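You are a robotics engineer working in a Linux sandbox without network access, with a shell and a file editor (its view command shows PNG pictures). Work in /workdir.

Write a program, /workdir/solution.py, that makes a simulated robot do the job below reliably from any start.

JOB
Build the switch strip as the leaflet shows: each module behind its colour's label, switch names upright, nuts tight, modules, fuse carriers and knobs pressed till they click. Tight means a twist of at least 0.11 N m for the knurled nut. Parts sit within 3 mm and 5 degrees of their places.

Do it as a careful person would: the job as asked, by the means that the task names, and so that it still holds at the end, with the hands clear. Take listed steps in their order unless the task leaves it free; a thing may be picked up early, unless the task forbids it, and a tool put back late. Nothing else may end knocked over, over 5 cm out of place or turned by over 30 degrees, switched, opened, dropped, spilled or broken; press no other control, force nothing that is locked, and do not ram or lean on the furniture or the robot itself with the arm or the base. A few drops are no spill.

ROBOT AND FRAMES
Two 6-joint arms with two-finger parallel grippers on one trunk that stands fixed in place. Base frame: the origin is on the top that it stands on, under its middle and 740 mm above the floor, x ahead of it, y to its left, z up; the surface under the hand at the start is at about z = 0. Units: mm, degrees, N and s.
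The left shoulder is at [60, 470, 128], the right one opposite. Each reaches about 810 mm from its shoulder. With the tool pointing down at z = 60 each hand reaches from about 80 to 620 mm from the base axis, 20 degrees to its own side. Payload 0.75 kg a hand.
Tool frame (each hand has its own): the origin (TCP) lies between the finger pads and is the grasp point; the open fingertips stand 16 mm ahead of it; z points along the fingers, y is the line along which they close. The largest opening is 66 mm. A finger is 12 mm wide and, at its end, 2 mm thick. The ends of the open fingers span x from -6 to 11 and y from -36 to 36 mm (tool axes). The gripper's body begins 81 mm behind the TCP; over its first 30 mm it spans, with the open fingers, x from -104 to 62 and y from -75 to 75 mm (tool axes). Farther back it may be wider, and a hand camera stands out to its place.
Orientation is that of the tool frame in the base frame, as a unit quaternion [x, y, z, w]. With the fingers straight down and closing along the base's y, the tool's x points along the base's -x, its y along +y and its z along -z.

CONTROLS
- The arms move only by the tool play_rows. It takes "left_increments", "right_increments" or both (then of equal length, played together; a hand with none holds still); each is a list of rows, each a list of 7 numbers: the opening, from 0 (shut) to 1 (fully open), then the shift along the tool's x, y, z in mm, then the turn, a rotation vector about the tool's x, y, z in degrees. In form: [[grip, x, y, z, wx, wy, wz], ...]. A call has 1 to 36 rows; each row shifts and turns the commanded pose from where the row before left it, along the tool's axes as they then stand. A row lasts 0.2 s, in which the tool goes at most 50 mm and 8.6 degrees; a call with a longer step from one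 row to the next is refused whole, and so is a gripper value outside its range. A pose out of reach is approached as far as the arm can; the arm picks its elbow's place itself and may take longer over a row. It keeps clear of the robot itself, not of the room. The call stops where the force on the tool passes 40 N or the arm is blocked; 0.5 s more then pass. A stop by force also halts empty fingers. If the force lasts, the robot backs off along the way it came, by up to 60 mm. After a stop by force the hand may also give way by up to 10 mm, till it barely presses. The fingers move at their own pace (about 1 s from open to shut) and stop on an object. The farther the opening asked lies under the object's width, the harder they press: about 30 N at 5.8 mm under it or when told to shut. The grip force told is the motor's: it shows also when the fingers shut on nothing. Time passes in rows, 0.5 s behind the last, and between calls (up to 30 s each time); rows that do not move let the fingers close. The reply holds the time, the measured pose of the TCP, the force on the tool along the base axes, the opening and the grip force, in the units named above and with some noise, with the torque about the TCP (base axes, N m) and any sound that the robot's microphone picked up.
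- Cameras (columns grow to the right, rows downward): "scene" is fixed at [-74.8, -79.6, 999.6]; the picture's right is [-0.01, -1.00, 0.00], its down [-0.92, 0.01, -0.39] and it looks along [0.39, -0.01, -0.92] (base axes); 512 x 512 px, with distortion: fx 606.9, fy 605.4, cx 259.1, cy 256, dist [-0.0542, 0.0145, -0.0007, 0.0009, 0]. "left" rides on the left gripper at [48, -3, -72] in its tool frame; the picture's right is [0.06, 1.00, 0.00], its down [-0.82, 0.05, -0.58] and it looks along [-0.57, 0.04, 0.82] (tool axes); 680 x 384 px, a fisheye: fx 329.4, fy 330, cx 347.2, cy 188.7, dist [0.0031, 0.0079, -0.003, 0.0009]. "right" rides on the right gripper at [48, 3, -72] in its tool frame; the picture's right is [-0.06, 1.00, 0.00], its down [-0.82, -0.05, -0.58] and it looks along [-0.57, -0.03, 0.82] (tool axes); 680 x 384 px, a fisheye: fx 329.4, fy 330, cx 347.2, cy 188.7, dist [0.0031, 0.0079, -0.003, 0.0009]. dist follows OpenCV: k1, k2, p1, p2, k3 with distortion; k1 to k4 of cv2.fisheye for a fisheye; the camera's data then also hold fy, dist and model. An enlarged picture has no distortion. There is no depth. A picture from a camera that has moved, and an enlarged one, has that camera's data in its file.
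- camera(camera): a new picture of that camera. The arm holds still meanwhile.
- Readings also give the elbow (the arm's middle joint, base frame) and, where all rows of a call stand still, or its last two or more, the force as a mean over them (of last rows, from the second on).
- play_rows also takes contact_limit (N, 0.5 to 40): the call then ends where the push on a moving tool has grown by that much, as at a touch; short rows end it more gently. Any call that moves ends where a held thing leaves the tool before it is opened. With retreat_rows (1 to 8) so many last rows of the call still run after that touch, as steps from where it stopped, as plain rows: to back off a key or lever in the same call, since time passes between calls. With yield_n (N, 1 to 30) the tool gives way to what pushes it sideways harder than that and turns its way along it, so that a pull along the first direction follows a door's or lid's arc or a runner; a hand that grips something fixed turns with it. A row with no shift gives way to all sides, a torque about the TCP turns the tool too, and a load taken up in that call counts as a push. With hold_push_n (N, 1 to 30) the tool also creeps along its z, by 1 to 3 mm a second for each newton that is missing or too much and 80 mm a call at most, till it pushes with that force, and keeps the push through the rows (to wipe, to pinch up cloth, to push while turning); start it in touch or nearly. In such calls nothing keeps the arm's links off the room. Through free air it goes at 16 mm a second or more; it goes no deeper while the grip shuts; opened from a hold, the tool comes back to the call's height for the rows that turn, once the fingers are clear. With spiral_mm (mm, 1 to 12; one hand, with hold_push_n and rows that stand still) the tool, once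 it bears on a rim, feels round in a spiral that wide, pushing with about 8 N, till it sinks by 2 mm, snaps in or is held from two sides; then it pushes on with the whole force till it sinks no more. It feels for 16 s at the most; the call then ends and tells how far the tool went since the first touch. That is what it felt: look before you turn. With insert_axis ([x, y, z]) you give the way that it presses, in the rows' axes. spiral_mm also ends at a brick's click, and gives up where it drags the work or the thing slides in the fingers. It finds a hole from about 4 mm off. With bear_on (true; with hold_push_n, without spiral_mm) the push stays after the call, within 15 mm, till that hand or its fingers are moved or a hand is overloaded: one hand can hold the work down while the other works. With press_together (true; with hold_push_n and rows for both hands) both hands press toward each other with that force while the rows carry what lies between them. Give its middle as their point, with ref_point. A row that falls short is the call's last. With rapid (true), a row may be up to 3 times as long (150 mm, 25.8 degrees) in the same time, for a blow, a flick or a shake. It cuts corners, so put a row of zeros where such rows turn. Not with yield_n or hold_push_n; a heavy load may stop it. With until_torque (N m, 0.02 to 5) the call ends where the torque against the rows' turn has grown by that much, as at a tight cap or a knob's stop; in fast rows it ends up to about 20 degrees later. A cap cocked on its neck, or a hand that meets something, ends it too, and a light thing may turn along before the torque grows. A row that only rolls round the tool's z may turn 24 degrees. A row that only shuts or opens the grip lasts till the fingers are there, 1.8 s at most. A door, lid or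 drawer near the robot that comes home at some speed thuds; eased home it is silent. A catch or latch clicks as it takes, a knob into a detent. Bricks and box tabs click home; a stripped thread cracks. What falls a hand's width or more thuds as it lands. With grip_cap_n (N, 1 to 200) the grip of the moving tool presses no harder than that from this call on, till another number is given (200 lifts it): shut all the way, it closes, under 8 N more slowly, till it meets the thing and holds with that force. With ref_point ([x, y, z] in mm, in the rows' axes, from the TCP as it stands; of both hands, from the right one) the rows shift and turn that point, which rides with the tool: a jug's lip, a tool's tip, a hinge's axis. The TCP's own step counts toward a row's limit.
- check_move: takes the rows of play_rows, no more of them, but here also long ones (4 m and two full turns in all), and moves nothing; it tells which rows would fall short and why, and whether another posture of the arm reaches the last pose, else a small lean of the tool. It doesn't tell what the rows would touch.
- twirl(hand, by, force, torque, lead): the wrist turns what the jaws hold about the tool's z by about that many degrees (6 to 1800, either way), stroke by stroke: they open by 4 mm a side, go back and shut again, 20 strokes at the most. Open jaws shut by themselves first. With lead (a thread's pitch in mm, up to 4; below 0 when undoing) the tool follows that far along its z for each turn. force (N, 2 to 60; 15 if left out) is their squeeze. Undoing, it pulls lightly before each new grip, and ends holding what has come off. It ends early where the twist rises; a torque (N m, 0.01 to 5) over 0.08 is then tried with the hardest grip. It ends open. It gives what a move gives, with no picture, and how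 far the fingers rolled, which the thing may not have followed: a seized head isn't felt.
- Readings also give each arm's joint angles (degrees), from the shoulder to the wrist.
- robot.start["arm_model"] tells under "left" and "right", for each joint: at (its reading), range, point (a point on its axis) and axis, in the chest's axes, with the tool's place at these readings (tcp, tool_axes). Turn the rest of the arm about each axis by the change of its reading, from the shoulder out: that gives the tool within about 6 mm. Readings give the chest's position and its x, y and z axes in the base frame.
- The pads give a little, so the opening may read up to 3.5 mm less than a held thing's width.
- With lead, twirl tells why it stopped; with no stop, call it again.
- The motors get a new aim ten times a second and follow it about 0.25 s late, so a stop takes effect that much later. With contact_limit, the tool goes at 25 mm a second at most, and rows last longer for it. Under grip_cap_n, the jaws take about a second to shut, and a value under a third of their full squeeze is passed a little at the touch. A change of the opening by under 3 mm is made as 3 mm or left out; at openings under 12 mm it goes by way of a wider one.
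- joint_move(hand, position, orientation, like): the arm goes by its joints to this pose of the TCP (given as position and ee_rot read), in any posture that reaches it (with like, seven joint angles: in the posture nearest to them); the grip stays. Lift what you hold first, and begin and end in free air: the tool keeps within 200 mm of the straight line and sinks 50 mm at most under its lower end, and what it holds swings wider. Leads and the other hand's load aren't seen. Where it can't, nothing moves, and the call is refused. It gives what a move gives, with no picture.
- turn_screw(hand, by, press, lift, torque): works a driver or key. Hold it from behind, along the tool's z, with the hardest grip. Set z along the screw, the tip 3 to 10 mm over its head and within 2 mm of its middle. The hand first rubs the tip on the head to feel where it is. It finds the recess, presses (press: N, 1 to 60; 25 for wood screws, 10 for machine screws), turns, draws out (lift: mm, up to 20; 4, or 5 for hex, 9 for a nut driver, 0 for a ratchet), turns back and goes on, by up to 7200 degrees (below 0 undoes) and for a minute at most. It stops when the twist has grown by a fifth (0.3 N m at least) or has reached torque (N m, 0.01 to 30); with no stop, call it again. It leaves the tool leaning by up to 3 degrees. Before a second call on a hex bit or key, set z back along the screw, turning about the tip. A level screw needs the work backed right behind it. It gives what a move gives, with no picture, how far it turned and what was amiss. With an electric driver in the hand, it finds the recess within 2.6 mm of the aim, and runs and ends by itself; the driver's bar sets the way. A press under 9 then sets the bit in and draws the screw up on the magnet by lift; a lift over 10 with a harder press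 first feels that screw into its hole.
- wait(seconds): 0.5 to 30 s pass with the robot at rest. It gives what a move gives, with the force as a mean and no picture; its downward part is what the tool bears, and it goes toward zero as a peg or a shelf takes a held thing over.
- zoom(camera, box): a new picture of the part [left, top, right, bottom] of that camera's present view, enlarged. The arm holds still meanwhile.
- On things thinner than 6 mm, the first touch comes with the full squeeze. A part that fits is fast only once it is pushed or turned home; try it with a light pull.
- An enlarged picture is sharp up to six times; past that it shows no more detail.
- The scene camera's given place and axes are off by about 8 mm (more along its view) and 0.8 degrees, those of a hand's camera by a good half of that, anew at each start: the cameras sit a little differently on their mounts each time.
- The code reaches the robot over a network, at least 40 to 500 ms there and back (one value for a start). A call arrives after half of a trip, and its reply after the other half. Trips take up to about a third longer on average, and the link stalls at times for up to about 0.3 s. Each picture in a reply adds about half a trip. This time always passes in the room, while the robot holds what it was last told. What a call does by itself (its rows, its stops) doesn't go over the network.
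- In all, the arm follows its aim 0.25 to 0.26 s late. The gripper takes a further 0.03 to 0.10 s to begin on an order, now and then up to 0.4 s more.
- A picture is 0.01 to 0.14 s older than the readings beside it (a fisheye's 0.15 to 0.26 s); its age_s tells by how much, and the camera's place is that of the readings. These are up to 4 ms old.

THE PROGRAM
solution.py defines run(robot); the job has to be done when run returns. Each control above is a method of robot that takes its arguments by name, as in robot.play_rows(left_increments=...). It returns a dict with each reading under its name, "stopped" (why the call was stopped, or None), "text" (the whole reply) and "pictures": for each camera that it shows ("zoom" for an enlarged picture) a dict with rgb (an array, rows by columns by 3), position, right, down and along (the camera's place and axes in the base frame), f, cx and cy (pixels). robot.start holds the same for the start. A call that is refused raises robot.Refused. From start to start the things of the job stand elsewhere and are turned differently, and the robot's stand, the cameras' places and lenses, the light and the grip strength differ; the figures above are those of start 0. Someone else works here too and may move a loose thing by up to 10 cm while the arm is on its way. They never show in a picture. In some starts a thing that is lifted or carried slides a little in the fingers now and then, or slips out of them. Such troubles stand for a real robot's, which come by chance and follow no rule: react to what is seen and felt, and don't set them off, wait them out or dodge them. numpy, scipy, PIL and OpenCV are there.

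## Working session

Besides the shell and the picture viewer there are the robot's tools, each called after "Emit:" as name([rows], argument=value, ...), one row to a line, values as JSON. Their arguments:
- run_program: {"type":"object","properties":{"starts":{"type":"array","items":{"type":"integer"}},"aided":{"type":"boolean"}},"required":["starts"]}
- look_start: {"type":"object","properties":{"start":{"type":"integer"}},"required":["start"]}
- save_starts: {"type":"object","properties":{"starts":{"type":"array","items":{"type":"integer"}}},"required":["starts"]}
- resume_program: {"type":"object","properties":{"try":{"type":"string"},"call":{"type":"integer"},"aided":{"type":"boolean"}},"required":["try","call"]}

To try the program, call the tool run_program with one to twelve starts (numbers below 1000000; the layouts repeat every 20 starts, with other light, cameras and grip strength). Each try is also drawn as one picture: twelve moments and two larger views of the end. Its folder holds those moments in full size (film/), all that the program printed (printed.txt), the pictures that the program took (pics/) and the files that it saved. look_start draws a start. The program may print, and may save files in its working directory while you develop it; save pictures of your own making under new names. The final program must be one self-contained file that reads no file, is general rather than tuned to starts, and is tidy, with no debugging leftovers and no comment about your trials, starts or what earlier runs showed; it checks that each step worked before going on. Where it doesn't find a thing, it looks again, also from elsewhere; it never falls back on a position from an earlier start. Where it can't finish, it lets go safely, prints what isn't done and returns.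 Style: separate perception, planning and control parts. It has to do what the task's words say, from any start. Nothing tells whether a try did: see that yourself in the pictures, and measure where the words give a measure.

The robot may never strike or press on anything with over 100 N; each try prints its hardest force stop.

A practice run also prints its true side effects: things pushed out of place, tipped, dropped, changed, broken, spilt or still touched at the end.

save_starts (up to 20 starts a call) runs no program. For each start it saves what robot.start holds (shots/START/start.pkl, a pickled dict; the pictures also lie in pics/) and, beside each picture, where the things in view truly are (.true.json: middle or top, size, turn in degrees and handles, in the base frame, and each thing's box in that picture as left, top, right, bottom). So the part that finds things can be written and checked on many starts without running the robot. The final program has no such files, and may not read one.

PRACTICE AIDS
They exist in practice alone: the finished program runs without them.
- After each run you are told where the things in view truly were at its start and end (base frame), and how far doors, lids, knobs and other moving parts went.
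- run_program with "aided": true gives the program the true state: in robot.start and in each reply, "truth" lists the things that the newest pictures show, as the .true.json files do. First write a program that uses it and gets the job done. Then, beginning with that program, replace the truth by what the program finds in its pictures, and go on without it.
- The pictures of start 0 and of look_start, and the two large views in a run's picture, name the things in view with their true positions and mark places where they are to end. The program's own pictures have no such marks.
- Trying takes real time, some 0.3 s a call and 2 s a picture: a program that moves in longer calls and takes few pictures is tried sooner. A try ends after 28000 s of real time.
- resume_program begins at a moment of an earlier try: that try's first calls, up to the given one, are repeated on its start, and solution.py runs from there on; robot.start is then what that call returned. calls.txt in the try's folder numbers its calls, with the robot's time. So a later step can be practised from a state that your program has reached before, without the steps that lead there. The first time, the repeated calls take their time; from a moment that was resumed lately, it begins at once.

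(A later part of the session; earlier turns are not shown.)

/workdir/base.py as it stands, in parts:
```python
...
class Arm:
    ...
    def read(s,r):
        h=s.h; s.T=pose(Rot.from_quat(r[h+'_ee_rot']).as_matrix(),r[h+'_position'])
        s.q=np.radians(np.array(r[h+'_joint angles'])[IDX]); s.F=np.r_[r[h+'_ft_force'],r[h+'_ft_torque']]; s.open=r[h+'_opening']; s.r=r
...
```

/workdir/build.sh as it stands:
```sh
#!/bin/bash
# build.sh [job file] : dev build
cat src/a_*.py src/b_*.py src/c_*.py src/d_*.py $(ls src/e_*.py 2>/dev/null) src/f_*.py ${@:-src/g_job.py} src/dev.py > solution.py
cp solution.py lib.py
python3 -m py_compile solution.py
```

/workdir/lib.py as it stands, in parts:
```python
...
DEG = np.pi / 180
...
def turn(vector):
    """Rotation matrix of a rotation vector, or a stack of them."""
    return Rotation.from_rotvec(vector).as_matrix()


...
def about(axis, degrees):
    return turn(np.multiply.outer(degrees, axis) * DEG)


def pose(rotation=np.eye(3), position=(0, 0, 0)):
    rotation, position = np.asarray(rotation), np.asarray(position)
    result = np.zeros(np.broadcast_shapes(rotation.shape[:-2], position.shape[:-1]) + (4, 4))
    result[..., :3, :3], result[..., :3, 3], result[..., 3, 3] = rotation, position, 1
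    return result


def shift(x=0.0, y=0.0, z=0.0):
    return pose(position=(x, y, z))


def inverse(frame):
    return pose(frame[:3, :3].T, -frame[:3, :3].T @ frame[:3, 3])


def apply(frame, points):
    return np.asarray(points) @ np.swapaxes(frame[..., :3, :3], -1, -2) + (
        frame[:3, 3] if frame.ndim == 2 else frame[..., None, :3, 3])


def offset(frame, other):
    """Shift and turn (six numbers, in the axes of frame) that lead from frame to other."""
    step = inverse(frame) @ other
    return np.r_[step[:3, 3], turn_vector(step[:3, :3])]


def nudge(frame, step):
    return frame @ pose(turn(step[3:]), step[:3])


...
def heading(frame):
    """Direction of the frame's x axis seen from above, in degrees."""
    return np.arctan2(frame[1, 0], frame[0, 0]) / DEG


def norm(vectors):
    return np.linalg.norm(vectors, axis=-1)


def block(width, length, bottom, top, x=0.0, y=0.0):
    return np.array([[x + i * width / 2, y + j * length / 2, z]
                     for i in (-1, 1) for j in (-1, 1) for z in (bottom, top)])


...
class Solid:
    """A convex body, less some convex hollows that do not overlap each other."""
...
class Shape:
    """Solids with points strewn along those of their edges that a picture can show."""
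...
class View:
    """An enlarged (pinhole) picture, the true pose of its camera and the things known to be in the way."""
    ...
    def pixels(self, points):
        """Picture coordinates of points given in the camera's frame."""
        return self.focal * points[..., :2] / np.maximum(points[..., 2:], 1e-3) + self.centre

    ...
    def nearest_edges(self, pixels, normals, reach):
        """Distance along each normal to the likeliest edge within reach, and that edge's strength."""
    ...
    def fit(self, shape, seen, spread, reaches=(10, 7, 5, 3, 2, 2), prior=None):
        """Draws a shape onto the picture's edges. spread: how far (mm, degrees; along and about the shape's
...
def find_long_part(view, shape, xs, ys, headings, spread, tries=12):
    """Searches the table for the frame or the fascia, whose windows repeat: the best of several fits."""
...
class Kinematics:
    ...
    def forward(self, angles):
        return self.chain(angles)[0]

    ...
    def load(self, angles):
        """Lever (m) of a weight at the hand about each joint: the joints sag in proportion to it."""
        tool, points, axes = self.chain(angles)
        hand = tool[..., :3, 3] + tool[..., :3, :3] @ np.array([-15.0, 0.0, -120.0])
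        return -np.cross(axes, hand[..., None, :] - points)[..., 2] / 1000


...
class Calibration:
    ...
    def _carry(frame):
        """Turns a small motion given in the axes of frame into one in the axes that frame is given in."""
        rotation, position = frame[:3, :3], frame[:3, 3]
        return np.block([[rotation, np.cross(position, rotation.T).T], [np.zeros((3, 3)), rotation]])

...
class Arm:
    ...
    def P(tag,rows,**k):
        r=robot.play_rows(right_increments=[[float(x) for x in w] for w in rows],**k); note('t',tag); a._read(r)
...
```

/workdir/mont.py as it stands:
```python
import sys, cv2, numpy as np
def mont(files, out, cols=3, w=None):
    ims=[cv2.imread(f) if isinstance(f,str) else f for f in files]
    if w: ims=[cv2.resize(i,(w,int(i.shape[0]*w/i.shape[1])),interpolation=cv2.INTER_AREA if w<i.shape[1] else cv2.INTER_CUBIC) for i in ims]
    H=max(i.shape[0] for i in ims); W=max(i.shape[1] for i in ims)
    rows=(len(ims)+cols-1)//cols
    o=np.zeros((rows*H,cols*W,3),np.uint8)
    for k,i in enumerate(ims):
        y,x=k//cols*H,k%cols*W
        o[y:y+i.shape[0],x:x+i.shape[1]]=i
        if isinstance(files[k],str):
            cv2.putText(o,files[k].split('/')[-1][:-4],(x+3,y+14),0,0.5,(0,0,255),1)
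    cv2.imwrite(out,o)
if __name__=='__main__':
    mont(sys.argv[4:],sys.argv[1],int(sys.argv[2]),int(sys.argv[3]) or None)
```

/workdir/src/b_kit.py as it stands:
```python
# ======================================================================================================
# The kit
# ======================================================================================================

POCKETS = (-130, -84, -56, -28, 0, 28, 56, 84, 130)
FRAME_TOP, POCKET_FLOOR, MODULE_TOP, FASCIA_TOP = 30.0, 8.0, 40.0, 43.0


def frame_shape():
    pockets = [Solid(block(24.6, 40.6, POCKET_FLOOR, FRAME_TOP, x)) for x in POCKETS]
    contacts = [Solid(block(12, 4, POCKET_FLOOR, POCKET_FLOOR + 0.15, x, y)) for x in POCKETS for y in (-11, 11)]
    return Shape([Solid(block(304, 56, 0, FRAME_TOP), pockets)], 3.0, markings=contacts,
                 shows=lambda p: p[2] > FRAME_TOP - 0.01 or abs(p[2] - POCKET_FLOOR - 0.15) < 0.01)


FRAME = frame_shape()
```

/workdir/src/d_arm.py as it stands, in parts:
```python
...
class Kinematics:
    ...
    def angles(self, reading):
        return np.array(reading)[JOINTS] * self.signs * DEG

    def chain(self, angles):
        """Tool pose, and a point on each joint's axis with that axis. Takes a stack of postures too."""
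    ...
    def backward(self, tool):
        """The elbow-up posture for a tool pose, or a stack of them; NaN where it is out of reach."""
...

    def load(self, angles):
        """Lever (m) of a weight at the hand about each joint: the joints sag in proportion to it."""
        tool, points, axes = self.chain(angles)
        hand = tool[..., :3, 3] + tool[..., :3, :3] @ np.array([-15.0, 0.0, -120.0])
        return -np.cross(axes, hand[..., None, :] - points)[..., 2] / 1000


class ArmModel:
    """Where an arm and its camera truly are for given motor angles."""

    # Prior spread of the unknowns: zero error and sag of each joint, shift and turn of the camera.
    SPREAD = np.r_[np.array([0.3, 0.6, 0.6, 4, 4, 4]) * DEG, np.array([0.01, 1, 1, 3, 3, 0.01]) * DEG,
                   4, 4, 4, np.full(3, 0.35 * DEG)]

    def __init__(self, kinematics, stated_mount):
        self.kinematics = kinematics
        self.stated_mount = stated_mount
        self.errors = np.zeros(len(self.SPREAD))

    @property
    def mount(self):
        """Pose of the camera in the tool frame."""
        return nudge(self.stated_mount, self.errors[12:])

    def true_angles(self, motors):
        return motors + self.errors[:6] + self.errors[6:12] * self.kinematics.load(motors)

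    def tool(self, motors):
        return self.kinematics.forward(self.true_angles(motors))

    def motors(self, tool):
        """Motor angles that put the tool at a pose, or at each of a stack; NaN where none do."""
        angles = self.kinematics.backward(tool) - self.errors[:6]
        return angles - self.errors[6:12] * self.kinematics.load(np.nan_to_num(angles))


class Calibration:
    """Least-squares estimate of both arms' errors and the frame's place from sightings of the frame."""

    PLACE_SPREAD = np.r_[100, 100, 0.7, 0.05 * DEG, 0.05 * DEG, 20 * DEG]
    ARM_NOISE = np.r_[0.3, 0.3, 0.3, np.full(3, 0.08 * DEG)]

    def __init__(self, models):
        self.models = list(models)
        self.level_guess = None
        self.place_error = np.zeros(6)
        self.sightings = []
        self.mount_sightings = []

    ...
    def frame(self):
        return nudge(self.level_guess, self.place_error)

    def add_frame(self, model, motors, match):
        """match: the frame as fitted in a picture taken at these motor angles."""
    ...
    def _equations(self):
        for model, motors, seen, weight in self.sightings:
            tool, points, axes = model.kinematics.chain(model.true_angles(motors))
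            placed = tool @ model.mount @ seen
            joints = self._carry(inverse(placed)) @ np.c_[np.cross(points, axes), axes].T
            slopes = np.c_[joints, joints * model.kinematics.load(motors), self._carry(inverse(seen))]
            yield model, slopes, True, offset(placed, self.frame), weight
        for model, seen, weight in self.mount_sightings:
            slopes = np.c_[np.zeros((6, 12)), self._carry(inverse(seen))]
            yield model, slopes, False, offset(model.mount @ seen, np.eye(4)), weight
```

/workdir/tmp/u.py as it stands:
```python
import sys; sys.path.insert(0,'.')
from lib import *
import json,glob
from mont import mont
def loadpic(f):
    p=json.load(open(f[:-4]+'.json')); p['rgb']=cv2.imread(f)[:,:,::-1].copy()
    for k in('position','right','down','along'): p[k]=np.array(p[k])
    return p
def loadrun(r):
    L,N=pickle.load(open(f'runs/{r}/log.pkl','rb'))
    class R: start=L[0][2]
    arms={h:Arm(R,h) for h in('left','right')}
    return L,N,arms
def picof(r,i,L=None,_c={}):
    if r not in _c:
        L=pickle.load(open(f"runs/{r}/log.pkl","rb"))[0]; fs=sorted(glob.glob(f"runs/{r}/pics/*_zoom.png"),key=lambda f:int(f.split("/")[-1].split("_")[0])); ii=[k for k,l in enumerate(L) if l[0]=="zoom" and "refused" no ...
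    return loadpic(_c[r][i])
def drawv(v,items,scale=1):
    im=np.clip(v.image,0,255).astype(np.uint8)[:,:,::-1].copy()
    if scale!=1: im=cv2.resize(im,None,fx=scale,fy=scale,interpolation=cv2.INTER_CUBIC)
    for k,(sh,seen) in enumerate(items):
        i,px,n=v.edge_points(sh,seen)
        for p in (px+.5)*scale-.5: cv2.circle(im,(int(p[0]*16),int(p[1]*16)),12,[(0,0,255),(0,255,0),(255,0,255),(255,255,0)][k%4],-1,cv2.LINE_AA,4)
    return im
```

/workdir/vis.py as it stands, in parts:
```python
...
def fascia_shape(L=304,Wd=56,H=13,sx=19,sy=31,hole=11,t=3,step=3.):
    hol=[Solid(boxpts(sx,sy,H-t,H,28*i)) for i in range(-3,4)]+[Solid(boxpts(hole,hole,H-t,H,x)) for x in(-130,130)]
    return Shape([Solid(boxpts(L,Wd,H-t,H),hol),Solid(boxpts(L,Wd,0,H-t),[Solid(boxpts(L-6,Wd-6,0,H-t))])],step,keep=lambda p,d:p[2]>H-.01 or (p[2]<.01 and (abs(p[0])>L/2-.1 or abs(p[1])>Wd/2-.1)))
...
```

View /workdir/tmp/a.png

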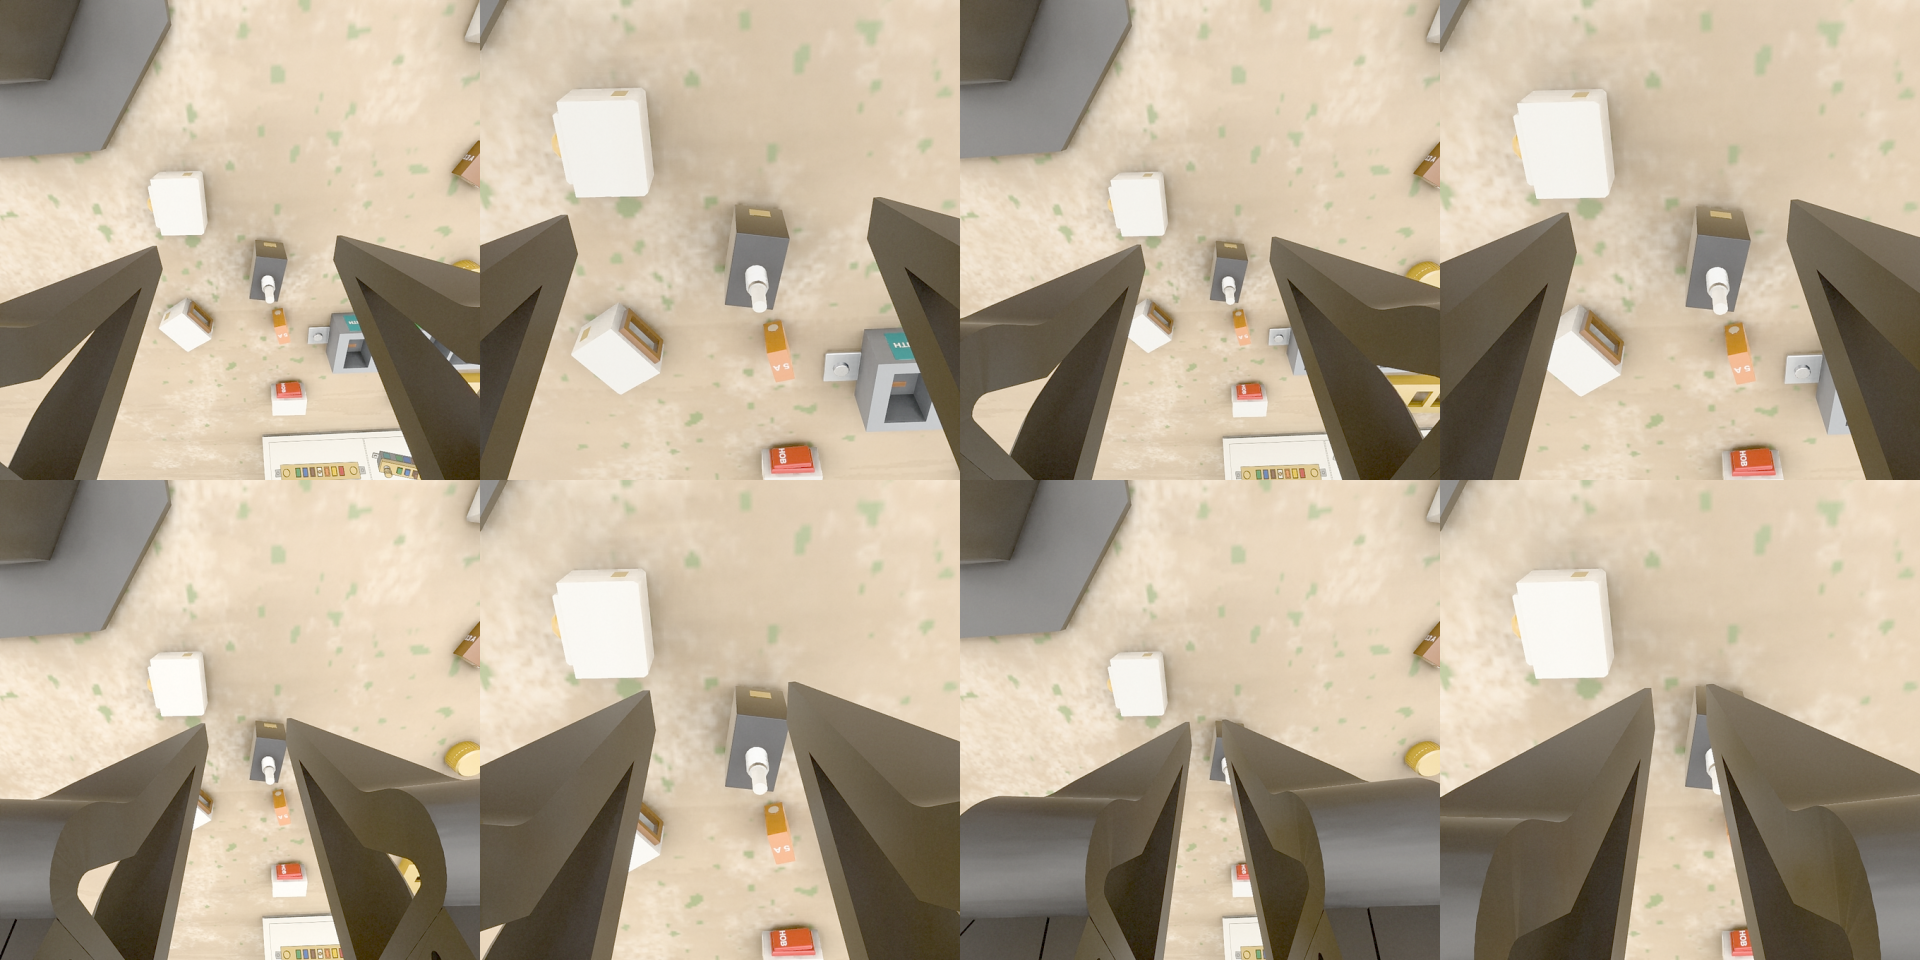

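```bash
cd /workdir && cat >> src/b_kit.py <<'E'
E
python3 - <<'E'
import re
s=open('/workdir/src/b_kit.py').read()
s=s.replace('''FRAME = frame_shape()
''','''def fascia_shape():
    windows = [Solid(block(18.6, 30.6, 10, 13, x)) for x in POCKETS[1:-1]]
    holes = [Solid(block(10.8, 10.8, 10, 13, x)) for x in (POCKETS[0], POCKETS[-1])]
    return Shape([Solid(block(304, 56, 0, 13), windows + holes + [Solid(block(298, 50, 0, 10))])], 3.0,
                 shows=lambda p: p[2] > 12.99)


FRAME, FASCIA = frame_shape(), fascia_shape()
''')
open('/workdir/src/b_kit.py','w').write(s)
s=open('/workdir/src/d_arm.py').read()
s=s.replace("np.array([0.3, 0.6, 0.6, 4, 4, 4]) * DEG","np.array([2, 1.5, 1.5, 4, 4, 4]) * DEG")
open('/workdir/src/d_arm.py','w').write(s)
E
./build.sh e2.py; cat > tmp/s6.py <<'E'
import sys; sys.path.insert(0,'tmp')
from u import *
def recal(r,verbose=True):
    L,N,arms=loadrun(r); end=[n for n in N if n[1]=='end'][0]
    cal=Calibration([a.model for a in arms.values()]); S=[]
    for n in N:
        if n[1]=='pic' and n[2] in('first','cal','survey'):
            a=arms[n[3]]; a.model.errors=end[2][n[3]][0]
            v=View(picof(r,n[0]),a.model.tool(n[4])@a.model.mount); S.append((a,n,v,v.fit(FRAME,inverse(v.camera)@end[3],(5,5,5,2,2,2))))
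    for a in arms.values(): a.model.errors=np.zeros(18)
    for a,n,v,m in S:
        if n[2]!='survey': cal.add_frame(a.model,n[4],m)
    for h,a in arms.items(): print(h,a.model.errors[:6]/DEG,a.model.errors[6:12]/DEG,a.model.errors[12:15],a.model.errors[15:]/DEG)
    print(cal.frame[:3,3],heading(cal.frame))
    f=[t for t in L[0][2]['truth'] if 'fascia' in t['name']][0]; F=pose(about(Z,f['yaw']),[*f['centre'][:2],0])
    for a,n,v,m in S:
        v.camera=a.model.tool(n[4])@a.model.mount
        if not verbose: continue
        mf=v.fit(FASCIA,inverse(v.camera)@F,(5,5,1,.3,.3,2),(12,12,10,7,5,3,2,2))
        print(n[2:4],round(m.support,2),offset(cal.frame,v.camera@m.seen)/(1,1,1,DEG,DEG,DEG),'fascia',round(mf.support,2),mf.count,offset(F,v.camera@mf.seen)/(1,1,1,DEG,DEG,DEG))
    return L,N,arms,cal
if __name__=='__main__':
  for r in sys.argv[1:]: recal(r)
E
python3 tmp/s6.py 007_start0 007_start1
```

```text
left [-2.68  0.56 -0.32  3.68 -3.05  0.64] [ 0.   -0.12  0.13  0.14 -0.6   0.  ] [-3.3   5.82 -0.31] [0.11 0.12 0.12]
right [-0.21  0.08  0.04 -1.85  2.8   0.05] [ 0.   -0.41  0.14 -0.02  1.27  0.  ] [-2.7   4.7   2.22] [0.37 0.07 0.07]
[ 345.54 -105.85   -0.2 ] -91.18771619279347
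('first', 'right') 0.91 [ 0.17  0.14 -0.03  0.61 -0.07  0.12] fascia 0.65 496 [-1.71 -4.78  0.24  0.16 -0.   -0.54]
('cal', 'right') 0.9 [-0.02  0.03 -0.02  0.2  -0.03 -0.04] fascia 0.48 496 [-1.62 -4.82  0.1   0.14 -0.03 -0.76]
('cal', 'right') 0.99 [-0.09 -0.1   0.08 -0.02 -0.01 -0.04] fascia 0.48 444 [-1.57 -5.06  0.42  0.13 -0.03 -0.77]
('cal', 'right') 0.75 [ 0.14 -0.05 -0.17  0.03 -0.05  0.04] fascia 0.61 315 [-1.58 -4.93  0.53  0.25  0.05 -0.69]
('cal', 'right') 0.99 [ 0.06  0.42  0.23  0.07  0.08 -0.03] fascia 0.53 294 [-1.42 -4.44  0.37  0.2  -0.02 -0.78]
('cal', 'right') 0.96 [ 0.22  0.37 -0.07 -0.11 -0.01 -0.04] fascia 0.62 495 [-1.44 -4.55 -0.15 -0.05  0.03 -0.73]
('survey', 'right') 0.99 [-1.25  0.83  1.65 -0.1   0.12  0.08] fascia 0.99 422 [ 6.24 -4.15  1.74  0.11  0.1  -0.71]
('survey', 'right') 0.97 [-0.72  0.49  0.63  0.15  0.08  0.03] fascia 0.46 490 [ 6.7  -4.5   0.48  0.06  0.11 -0.68]
('survey', 'right') 0.31 [ 0.48  0.78 -0.11  0.14  0.04 -0.  ] fascia 0.41 496 [-1.13 -4.24 -0.15  0.   -0.01 -0.69]
('survey', 'right') 0.56 [ 1.89  2.1   0.58  0.64 -0.42 -0.09] fascia 0.57 496 [-0.43 -1.5   0.39  0.3  -0.09 -0.5 ]
('first', 'left') 0.83 [ 0.09 -0.08  0.27  0.11 -0.01 -0.01] fascia 0.68 496 [-1.63 -4.88  0.24  0.13 -0.02 -0.74]
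('cal', 'left') 0.91 [-0.11  0.13 -0.03  0.09 -0.01  0.03] fascia 0.34 439 [ 2.41 -4.67  0.09  0.05  0.07 -0.58]
('cal', 'left') 0.99 [-0.08 -0.13 -0.16 -0.15  0.03 -0.01] fascia 0.55 491 [-1.67 -4.99 -0.33  0.04  0.03 -0.75]
('cal', 'left') 0.99 [ 0.05 -0.09  0.04 -0.   -0.08 -0.02] fascia 0.59 315 [-1.62 -5.03  0.4   0.08 -0.03 -0.73]
('cal', 'left') 0.99 [ 0.07  0.01 -0.14 -0.07  0.02  0.  ] fascia 0.51 191 [-1.65 -4.99  0.03  0.01  0.04 -0.73]
('cal', 'left') 0.9 [-0.01 -0.02  0.01 -0.12 -0.   -0.03] fascia 0.62 496 [-1.62 -4.78 -0.3  -0.01 -0.01 -0.76]
('survey', 'left') 0.99 [ 0.78  1.73  0.55 -0.24  0.04  0.02] fascia 0.71 262 [-0.99 -3.17  0.59  0.02 -0.   -0.66]
('survey', 'left') 0.96 [-0.25  1.66  0.79 -0.09  0.1   0.01] fascia 0.22 342 [-1.13 -2.93 -0.06  0.    0.01 -0.72]
('survey', 'left') 0.11 [-0.35  0.92  0.68 -0.12 -0.3  -0.69] fascia 0.15 450 [-3.66 -2.21 -0.02  0.01 -0.01 -0.85]
('survey', 'left') 0.42 [-1.13  1.59  1.17  0.27  0.13  0.01] fascia 0.4 492 [ 7.28 -2.57  0.76  0.1  -0.12 -1.07]
left [ 0.85 -0.63 -0.16 -2.84 -1.8   4.01] [ 0.    0.28 -0.2   2.   -0.62  0.  ] [0.74 4.22 2.93] [-0.02 -0.52 -0.33]
right [-1.1  -0.72  0.45  1.94 -1.98  1.08] [0.   0.63 0.16 0.37 0.39 0.  ] [-1.44 -0.87 -4.43] [ 0.04 -0.11 -0.05]
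[ 357.57 -102.01    0.6 ] -90.2422747268031
('first', 'right') 0.95 [-0.1   0.6   0.09  0.09  0.05  0.01] fascia 0.42 496 [-1.82  2.2   0.36  0.03  0.05  0.88]
('cal', 'right') 0.98 [ 0.01  0.13  0.15  0.09  0.05 -0.01] fascia 0.23 322 [-2.03 -0.45  0.27  0.    0.05 -0.36]
('cal', 'right') 0.99 [ 0.2  -0.15 -0.02 -0.09 -0.06  0.05] fascia 0.45 496 [-2.07 -3.44  0.91  0.04 -0.02 -0.35]
('cal', 'right') 0.82 [ 0.   -0.03  0.02 -0.29 -0.02  0.  ] fascia 0.45 146 [-2.04 -4.12  0.29 -0.    0.05  0.46]
('cal', 'right') 0.99 [-0.16 -0.37  0.02 -0.12  0.09 -0.02] fascia 0.62 81 [-1.99 -2.57  0.22  0.    0.01 -0.5 ]
('cal', 'right') 0.94 [-0.17 -0.07 -0.09  0.11 -0.05 -0.05] fascia 0.56 496 [-0.8   2.26  0.49  0.2  -0.17 -0.23]
('survey', 'right') 0.99 [ 0.68 -1.14 -0.42 -0.1  -0.21 -0.03] fascia 0.99 196 [-2.86 -7.18  0.46 -0.05  0.1  -0.52]
('survey', 'right') 0.97 [ 0.11 -0.55 -0.25  0.16 -0.08 -0.06] fascia 0.41 313 [-1.4  -0.11  0.15  0.02 -0.07 -0.12]
('survey', 'right') 0.36 [-0.27 -0.02  0.03 -0.07  0.16 -0.08] fascia 0.12 425 [-1.75 -5.15  0.24  0.01  0.02  0.88]
('survey', 'right') 0.4 [-1.6   0.54 -0.3  -0.16  0.4  -0.1 ] fascia 0.4 479 [-0.74 -8.74  1.1   0.03 -0.34 -0.76]
('first', 'left') 0.91 [ 0.22 -0.19 -0.08  0.22 -0.04  0.05] fascia 0.53 433 [-2.02  0.9   0.77 -0.01  0.05 -0.49]
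('cal', 'left') 0.96 [-0.02  0.26 -0.27  0.18  0.   -0.08] fascia 0.43 496 [-1.96  2.98  0.42  0.34 -0.08 -0.31]
('cal', 'left') 0.99 [0.3  0.37 0.42 0.1  0.01 0.04] fascia 0.39 332 [-2.54 -2.86  0.58  0.03  0.2  -0.55]
('cal', 'left') 0.99 [-0.47  0.5  -0.58  0.07  0.14  0.03] fascia 0.49 464 [-1.47 -2.88  0.93  0.   -0.24 -0.37]
('cal', 'left') 0.99 [ 0.26 -0.32  0.81  0.1  -0.13 -0.15] fascia 0.39 418 [-2.3  -2.64  1.4   0.02 -0.15 -0.29]
('cal', 'left') 0.96 [-0.54  0.67 -0.14  0.18  0.08  0.18] fascia 0.59 413 [-1.51  2.31  0.21  0.31  0.31 -0.72]
('survey', 'left') 0.99 [ 0.01 -1.81  2.12 -0.01 -0.05 -0.13] fascia 0.99 461 [-2.52 -6.72  2.77 -0.21  0.12 -0.63]
('survey', 'left') 0.97 [ 0.14 -1.68  1.06  0.11 -0.06  0.04] fascia 0.24 496 [-2.46  0.44  0.46 -0.01  0.01 -0.35]
('survey', 'left') 0.18 [ 0.77 -0.16 -0.56  0.18 -0.8   0.32] fascia 0.64 496 [-1.62 -6.21  0.1  -0.04  0.   -0.42]
('survey', 'left') 0.45 [-1.07 -1.77 -1.18  0.25  0.18  0.2 ] fascia 0.8 496 [-1.18 -6.69 -0.52 -0.05 -0.16 -0.28]
```

```bash
cd /workdir && cat > tmp/s7.py <<'E'
import sys; sys.path.insert(0,'tmp')
from u import *
from scipy.optimize import least_squares
def sightings(r):
    L,N,arms=loadrun(r); end=[n for n in N if n[1]=='end'][0]; S=[]
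    for n in N:
        if n[1]=='pic' and n[2] in('first','cal','survey'):
            a=arms[n[3]]; a.model.errors=end[2][n[3]][0]
            v=View(picof(r,n[0]),a.model.tool(n[4])@a.model.mount); m=v.fit(FRAME,inverse(v.camera)@end[3],(5,5,5,2,2,2))
            if m.support>.7: S.append((n[3],n[4],m))
    return arms,S,end[3]
G=dict(off=(6,np.array([2,2,2,4,4,4])*DEG),cam=(6,np.r_[4,4,4,np.full(3,.35*DEG)]),sag=(6,np.full(6,3*DEG)),base=(3,np.full(3,5.)),tilt=(2,np.full(2,.5*DEG)),link=(3,np.full(3,3.)),gear=(6,np.full(6,.01)))
def solve(arms,S,F0,use,fixF=None):
    sig=np.concatenate([G[g][1] for g in use]); n=len(sig)
    def unpack(x):
        p={g:np.zeros(G[g][0]) for g in G}; i=0
        for g in use: p[g]=x[i:i+G[g][0]]; i+=G[g][0]
        return p
    def res(x,raw=False):
        F=nudge(F0,np.r_[x[-3:-1]*20,0,0,0,x[-1]*.05]) if fixF is None else fixF; P={h:unpack(x[k*n:(k+1)*n]*sig) for k,h in enumerate(arms)}; out=[]; E=[]
        for h,q,m in S:
            K=arms[h].kinematics; p=P[h]; u,f,hd=K.upper,K.forearm,K.hand; ld=K.load(q)
            K.upper=u*(1+p['link'][0]/300); K.forearm=f+p['link'][1]; K.hand=hd+p['link'][2]
            T=K.forward(q+p['off']+p['sag']*ld+p['gear']*(q-np.array([0,0,1.4,0,1.5,0]))); K.upper,K.forearm,K.hand=u,f,hd
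            B=pose(turn(np.r_[p['tilt'],0]),K.shoulder+p['base'])@pose(position=-K.shoulder)
            e=offset(B@T@nudge(arms[h].model.stated_mount,p['cam'])@m.seen,F); c=Calibration._carry(inverse(m.seen))
            C=np.linalg.inv(m.information)+c@np.diag(np.r_[.2,.2,.2,np.full(3,.06*DEG)]**2)@c.T
            out.append(np.linalg.solve(np.linalg.cholesky(C),e)); E.append(e)
        if raw: return np.array(E),P,F
        return np.r_[np.concatenate(out),x]
    s=least_squares(res,np.zeros(2*n+3),max_nfev=8); E,P,F=res(s.x,True)
    print(use,'chi2 %.0f of %d'%(2*s.cost,6*len(S)),E.std(0)/(1,1,1,DEG,DEG,DEG),F[:2,3],round(heading(F),2))
    for h in P: print('    ',h,' '.join(f"{g}{P[h][g]/(DEG if g in('off','sag','tilt') else .01 if g=='gear' else 1)}" for g in use if g!='cam'))
if __name__=='__main__':
 for r in sys.argv[1:]:
    arms,S,F=sightings(r); F=pose(about(Z,heading(F)),[*F[:2,3],0])
    for use in (['off','cam'],['off','cam','sag'],['off','cam','base'],['off','cam','base','tilt'],['off','cam','link'],['off','cam','gear'],['off','cam','sag','base']): solve(arms,S,F,use)
E
python3 tmp/s7.py 007_start0 007_start1
```

```text
['off', 'cam'] chi2 93 of 96 [0.35 0.38 0.37 0.23 0.07 0.03] [ 345.95 -105.6 ] -91.23
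     left off[-2.62  0.45 -0.36  3.63 -2.94  0.77]
     right off[-0.16 -0.12  0.03 -1.94  2.83  0.16]
['off', 'cam', 'sag'] chi2 74 of 96 [0.21 0.28 0.33 0.23 0.05 0.04] [ 347.14 -105.07] -91.2
     left off[-2.49  0.73 -0.22  3.64 -3.    0.86] sag[-0.   -0.47 -0.38 -0.68 -1.13  0.01]
     right off[-0.26  0.46 -1.   -1.9   2.92  0.02] sag[-0.   -0.81  2.29 -1.7   0.53 -0.06]
['off', 'cam', 'base'] chi2 55 of 96 [0.24 0.2  0.33 0.21 0.05 0.03] [ 347.74 -105.33] -91.18
     left off[-2.27  0.26 -0.1   3.67 -3.02  1.05] base[-1.05 -2.11 -0.68]
     right off[-0.44 -0.32  0.11 -1.94  2.91 -0.17] base[ 1.01  2.13 -2.07]
['off', 'cam', 'base', 'tilt'] chi2 28 of 96 [0.13 0.16 0.18 0.14 0.04 0.01] [ 348.16 -105.29] -91.19
     left off[-2.22 -0.11 -0.06  3.69 -3.06  1.1 ] base[-1.04 -2.29 -0.21] tilt[0.32 0.23]
     right off[-0.44 -0.52  0.05 -2.1   2.88 -0.15] base[ 0.98  2.31 -0.76] tilt[-0.03  0.54]
['off', 'cam', 'link'] chi2 78 of 96 [0.31 0.28 0.44 0.22 0.07 0.04] [ 346.99 -106.4 ] -91.3
     left off[-2.55  0.36 -0.22  3.62 -2.96  0.89] link[ 0.96  0.94 -0.8 ]
     right off[-0.34 -0.21  0.18 -1.92  2.8   0.04] link[1.06 0.35 0.15]
['off', 'cam', 'gear'] chi2 64 of 96 [0.23 0.15 0.3  0.23 0.06 0.05] [ 348.28 -104.66] -91.13
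     left off[-2.53  0.6  -0.24  3.68 -3.16  0.88] gear[-0.24 -0.11  0.16 -0.03  0.53 -0.  ]
     right off[-0.15  0.5  -0.44 -1.91  2.8  -0.12] gear[-0.4  -0.92 -0.12  0.59 -0.08  0.03]
['off', 'cam', 'sag', 'base'] chi2 51 of 96 [0.2  0.18 0.32 0.21 0.04 0.03] [ 347.91 -104.97] -91.15
     left off[-2.25  0.29  0.11  3.68 -3.05  1.03] sag[ 0.   -0.11 -0.45  1.23 -0.36  0.01] base[-1.02 -1.94 -0.52]
     right off[-0.42 -0.09 -0.35 -1.92  2.88 -0.18] sag[-0.   -0.21  1.2  -0.64  0.83 -0.16] base[ 0.98  1.94 -0.95]
['off', 'cam'] chi2 129 of 96 [0.31 0.53 0.42 0.22 0.08 0.07] [ 357.79 -102.26] -90.23
     left off[ 0.8  -0.42 -0.18 -2.74 -1.93  3.93]
     right off[-1.17 -0.3   0.49  1.96 -2.06  1.  ]
['off', 'cam', 'sag'] chi2 113 of 96 [0.23 0.48 0.34 0.21 0.08 0.07] [ 356.48 -102.74] -90.26
     left off[ 0.67 -0.43  0.27 -2.69 -1.92  3.82] sag[ 0.   -0.16 -1.19  3.7   0.85  0.  ]
     right off[-1.08 -1.1   0.85  1.94 -2.08  1.12] sag[ 0.    1.22 -0.13  2.08  0.58  0.32]
['off', 'cam', 'base'] chi2 72 of 96 [0.22 0.25 0.39 0.17 0.07 0.07] [ 355.7  -101.63] -90.09
     left off[ 0.53 -0.29 -0.57 -2.78 -1.68  3.56] base[ 0.   2.5 -1.3]
     right off[-0.68 -0.15  0.29  1.97 -2.    1.34] base[ 0.08 -2.52  0.31]
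['off', 'cam', 'base', 'tilt'] chi2 33 of 96 [0.26 0.14 0.17 0.11 0.06 0.05] [ 356.64 -101.78] -90.25
     left off[ 0.59 -0.2  -0.62 -2.47 -1.78  3.8 ] base[-0.09  1.93  0.07] tilt[-0.14  0.57]
     right off[-0.83 -0.01  0.31  2.   -2.    1.35] base[ 0.11 -1.93  0.05] tilt[ 0.08 -0.18]
['off', 'cam', 'link'] chi2 94 of 96 [0.29 0.38 0.32 0.2  0.07 0.06] [ 355.97 -100.6 ] -90.1
     left off[ 0.71 -0.33 -0.33 -2.73 -1.91  3.72] link[-1.56 -1.73 -0.45]
     right off[-0.85 -0.19  0.33  1.95 -2.01  1.19] link[-0.58 -0.48 -1.49]
['off', 'cam', 'gear'] chi2 89 of 96 [0.13 0.28 0.31 0.19 0.06 0.07] [ 355.29 -102.09] -90.22
     left off[ 0.81 -0.83  0.08 -2.7  -1.84  3.73] gear[ 0.34 -0.29 -0.64 -1.06 -0.48  0.02]
     right off[-1.06 -0.75  0.83  1.94 -2.02  1.25] gear[ 0.34  0.53 -0.06 -0.46 -0.16 -0.05]
['off', 'cam', 'sag', 'base'] chi2 65 of 96 [0.2  0.25 0.32 0.16 0.07 0.06] [ 355.48 -101.82] -90.1
     left off[ 0.5   0.01 -0.08 -2.76 -1.76  3.52] sag[ 0.   -0.51 -1.43  0.59 -0.95 -0.09] base[-0.01  2.57 -0.99]
     right off[-0.67 -0.37  0.08  1.96 -2.    1.36] sag[-0.    0.37  0.93  0.79 -0.39  0.47] base[ 0.1  -2.57  0.4 ]
```

```bash
cd /workdir && python3 - <<'E'
s=open('src/d_arm.py').read()
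a=s.index("    def load(self, angles):"); b=s.index("class Calibration:")
s=s[:a].rstrip()+'''


class ArmModel:
    """Where an arm and its camera truly are for given motor angles."""

    # Prior spread of the unknowns: zero error of each joint, shift and turn of the arm's foot and of the camera.
    SPREAD = np.r_[np.array([1.5, 0.7, 0.7, 4, 4, 4]) * DEG, 3, 3, 2, np.array([0.5, 0.5, 0.01]) * DEG,
                   4, 4, 4, np.full(3, 0.35 * DEG)]

    def __init__(self, kinematics, stated_mount):
        self.kinematics = kinematics
        self.stated_mount = stated_mount
        self.errors = np.zeros(len(self.SPREAD))

    @property
    def mount(self):
        """Pose of the camera in the tool frame."""
        return nudge(self.stated_mount, self.errors[12:])

    @property
    def foot(self):
        """Carries poses of the arm as it is read to where they truly are."""
        shoulder = shift(*self.kinematics.shoulder)
        return nudge(shoulder, self.errors[6:12]) @ inverse(shoulder)

    def tool(self, motors):
        return self.foot @ self.kinematics.forward(motors + self.errors[:6])

    def motors(self, tool):
        """Motor angles that put the tool at a pose, or at each of a stack; NaN where none do."""
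        return self.kinematics.backward(inverse(self.foot) @ tool) - self.errors[:6]


'''+s[b:]
s=s.replace('''            tool, points, axes = model.kinematics.chain(model.true_angles(motors))
            placed = tool @ model.mount @ seen
            joints = self._carry(inverse(placed)) @ np.c_[np.cross(points, axes), axes].T
            slopes = np.c_[joints, joints * model.kinematics.load(motors), self._carry(inverse(seen))]
            yield model, slopes, True, offset(placed, self.frame), weight
''','''            tool, points, axes = model.kinematics.chain(motors + model.errors[:6])
            back = inverse(tool @ model.mount @ seen)
            slopes = np.c_[self._carry(back) @ np.c_[np.cross(points, axes), axes].T,
                           self._carry(back @ shift(*model.kinematics.shoulder)), self._carry(inverse(seen))]
            yield model, slopes, True, offset(model.foot @ inverse(back), self.frame), weight
''')
s=s.replace("PLACE_SPREAD = np.r_[100, 100, 0.7, 0.05 * DEG, 0.05 * DEG, 20 * DEG]","PLACE_SPREAD = np.r_[100, 100, 0.01, 0.001 * DEG, 0.001 * DEG, 20 * DEG]")
s=s.replace("ARM_NOISE = np.r_[0.3, 0.3, 0.3, np.full(3, 0.08 * DEG)]","ARM_NOISE = np.r_[0.2, 0.2, 0.2, np.full(3, 0.06 * DEG)]")
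open('src/d_arm.py','w').write(s)
E
./build.sh e2.py; cat > tmp/s8.py <<'E'
import sys; sys.path.insert(0,'tmp')
from u import *
from scipy.optimize import least_squares
def recal(r):
    L,N,arms=loadrun(r); cal=Calibration([a.model for a in arms.values()])
    for n in N:
        if n[1]=='pic' and n[2] in('first','cal','survey'):
            a=arms[n[3]]; v=View(picof(r,n[0]),a.model.tool(n[4])@a.model.mount)
            if cal.level_guess is None: m=find_long_part(v,FRAME,np.arange(220,460,4),np.arange(-300,160,4),np.arange(-108,-71,3),(20,20,20,5,5,5))
            else:
                f=cal.frame; w=48 if n[2]=='first' else 20; m=find_long_part(v,FRAME,f[0,3]+np.arange(-w,w+1,4),f[1,3]+np.arange(-w,w+1,4),heading(f)+np.arange(-6,7,3),(20,20,20,5,5,5),6)
            if m.support>.7: cal.add_frame(a.model,n[4],m)
    print(np.array([e for _,_,_,e,_ in cal._equations()]).std(0)/(1,1,1,DEG,DEG,DEG))
    for h,a in arms.items(): e=a.model.errors; print(h,e[:6]/DEG,e[6:9],e[9:12]/DEG,e[12:15],e[15:]/DEG)
    return L,N,arms,cal
if __name__=='__main__':
    D=[]
    for r in sys.argv[1:]:
        L,N,arms,cal=recal(r)
        for n in N:
            if n[1]=='pic' and n[2].startswith('finger'): D.append((r,n[3],n[2],n[5],picof(r,n[0]),arms[n[3]].model.mount))
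    pickle.dump(D,open('tmp/fing.pkl','wb'))
    for d in D[:4]: print(d[1:4],d[4]['cx'],d[4]['cy'],d[4]['f'],d[4]['along'])
E
python3 tmp/s8.py 007_start0 007_start1
```

```text
[0.13 0.17 0.18 0.15 0.04 0.01]
left [-2.26 -0.09 -0.07  3.68 -3.06  1.1 ] [-0.63 -2.25 -0.15] [ 0.31  0.22 -0.  ] [-3.26  5.64  0.11] [0.12 0.12 0.12]
right [-0.47 -0.44  0.05 -2.11  2.87 -0.15] [ 0.74  2.25 -0.58] [ 0.01  0.51 -0.  ] [-2.59  4.86  1.85] [0.39 0.04 0.04]
[0.26 0.14 0.17 0.11 0.06 0.05]
left [ 0.59 -0.19 -0.6  -2.47 -1.79  3.8 ] [-0.07  1.91  0.09] [-0.17  0.57  0.  ] [0.52 4.79 1.87] [-0.05 -0.48 -0.31]
right [-0.83 -0.    0.3   2.   -1.99  1.34] [ 0.07 -1.89  0.02] [ 0.08 -0.18 -0.  ] [-1.4  -0.71 -4.72] [ 0.03 -0.1  -0.05]
('right', 'fingers', 66.0) 344.8 409.3 387.0 [ 0.57  0.   -0.82]
('right', 'fingertips', 66.0) 332.5 408.1 656.6 [ 0.57  0.   -0.82]
('right', 'fingers', 48.0) 344.8 409.3 387.0 [ 0.57  0.   -0.82]
('right', 'fingertips', 48.0) 332.5 408.1 656.6 [ 0.57  0.   -0.82]
```

```bash
cd /workdir && cat > tmp/s9.py <<'E'
import sys; sys.path.insert(0,'tmp')
from u import *
from scipy.optimize import least_squares
D=pickle.load(open('tmp/fing.pkl','rb')); keys=sorted({d[:2] for d in D})
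def lines(t,g):
    xa,xb,ya,yb,zt,xc,yc,xd,yd=t; out=[]
    for s in (1,-1):
        P=lambda x,y,z:np.array([x,s*(g/2+y),z])
        for a,b,n,lo,hi in ((P(xb,yb,zt),P(xd,yd,-20),20,.04,.55),(P(xa,ya,zt),P(xb,ya,zt),8,.15,.85),(P(xb,ya,zt),P(xb,yb,zt),4,.25,.75),(P(xa,ya,zt),P(xc,yc,-20),20,.04,.9)):
            out.append((a+(b-a)*np.linspace(lo,hi,n)[:,None],np.tile((b-a)/norm(b-a),(n,1))))
    return np.vstack([o[0] for o in out]),np.vstack([o[1] for o in out])
t=np.array([-3,3.5,0,2,16,-8,0,12,20.]); cm={k:np.zeros(6) for k in keys}
V=[]
for d in D:
    p=dict(d[4]); v=View(p,None); g=p['rgb'].astype(float).max(2); p['rgb']=np.dstack([(g>.45*np.median(g[:200]))*255]*3).astype(np.uint8); V.append((View(p,None),v))
sig=np.r_[.4,.4,.8,.2*DEG,.2*DEG,.3*DEG]
for it,reach in enumerate((40,30,20,12,8,5,3,3,2,2)):
    C=[]
    for d,vv in zip(D,V):
        v=vv[0 if reach>4 else 1]; S=inverse(nudge(d[5],cm[d[:2]])); P,T=lines(t,d[3]); px=v.pixels(apply(S,P)); al=v.pixels(apply(S,P+.1*T))-px; n=al[:,::-1]*(-1,1)/norm(al)[:,None]
        dist,st=v.nearest_edges(px,n,reach); ok=(st>6)&(px>5).all(1)&(px<674).all(1); C.append((px+n*dist[:,None],n,ok))
    def res(x):
        out=[]
        for d,vv,(tg,n,ok) in zip(D,V,C):
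            k=keys.index(d[:2]); S=inverse(nudge(d[5],x[9+6*k:15+6*k]*sig)); out.append(((vv[0].pixels(apply(S,lines(x[:9],d[3])[0]))-tg)*n).sum(1)[ok]/(reach/2))
        return np.r_[np.concatenate(out)*.5,x[9:]*.5,(x[:9]-t)*.02]
    s=least_squares(res,np.r_[t,np.concatenate([cm[k]/sig for k in keys])],loss='cauchy',f_scale=.5); t=s.x[:9]
    for i,k in enumerate(keys): cm[k]=s.x[9+6*i:15+6*i]*sig
    print(reach,t,np.median(np.abs(s.fun))*reach)
for k in keys: print(k,cm[k]/(1,1,1,DEG,DEG,DEG))
ims=[]
for d,vv in zip(D,V):
    if d[2]=='fingertips' and d[:2] in (keys[0],keys[3]):
        im=(255*(d[4]['rgb'][:,:,::-1]/255.)**.5).astype(np.uint8).copy()
        for p in vv[0].pixels(apply(inverse(nudge(d[5],cm[d[:2]])),lines(t,d[3])[0])): cv2.circle(im,(int(p[0]*16),int(p[1]*16)),20,(0,0,255),-1,cv2.LINE_AA,4)
        ims.append(im[240:560])
mont(ims,'tmp/a.png',2,680)
E
python3 tmp/s9.py
```

```text
40 [ -1.25   8.06  -0.15   2.92  15.41 -13.53   3.03  15.88  16.36] 0.4565420716035038
30 [ -1.33   8.39  -0.12   1.72  15.6  -14.79   3.67  15.25  18.4 ] 0.3481202472360353
20 [ -1.44   8.41  -0.06   1.49  15.77 -14.66   3.64  15.2   18.56] 0.2782511442471097
12 [ -1.53   8.36  -0.01   1.51  15.91 -14.56   3.6   15.33  18.15] 0.2542820935777681
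8 [ -1.56   8.34  -0.     1.52  15.94 -14.52   3.59  15.36  18.06] 0.24849858398700275
5 [ -1.56   8.34  -0.     1.51  15.94 -14.51   3.59  15.35  18.05] 0.2460304799479066
3 [ -1.5    8.54  -0.14   1.48  15.8  -14.46   3.49  15.51  17.85] 0.13587088863342167
3 [ -1.5    8.54  -0.14   1.48  15.8  -14.44   3.48  15.51  17.84] 0.1352667864481121
2 [ -1.5    8.54  -0.14   1.48  15.79 -14.45   3.48  15.5   17.88] 0.13130900853788974
2 [ -1.5    8.54  -0.14   1.48  15.79 -14.45   3.48  15.5   17.88] 0.1327416828490095
('007_start0', 'left') [ 0.17 -0.1   0.33  0.04 -0.11  0.43]
('007_start0', 'right') [ 0.12  0.01 -0.13  0.01 -0.07 -0.14]
('007_start1', 'left') [-0.31  0.25 -0.33 -0.01  0.22 -0.07]
('007_start1', 'right') [ 0.22 -0.11  0.1  -0.06 -0.15 -0.01]
```

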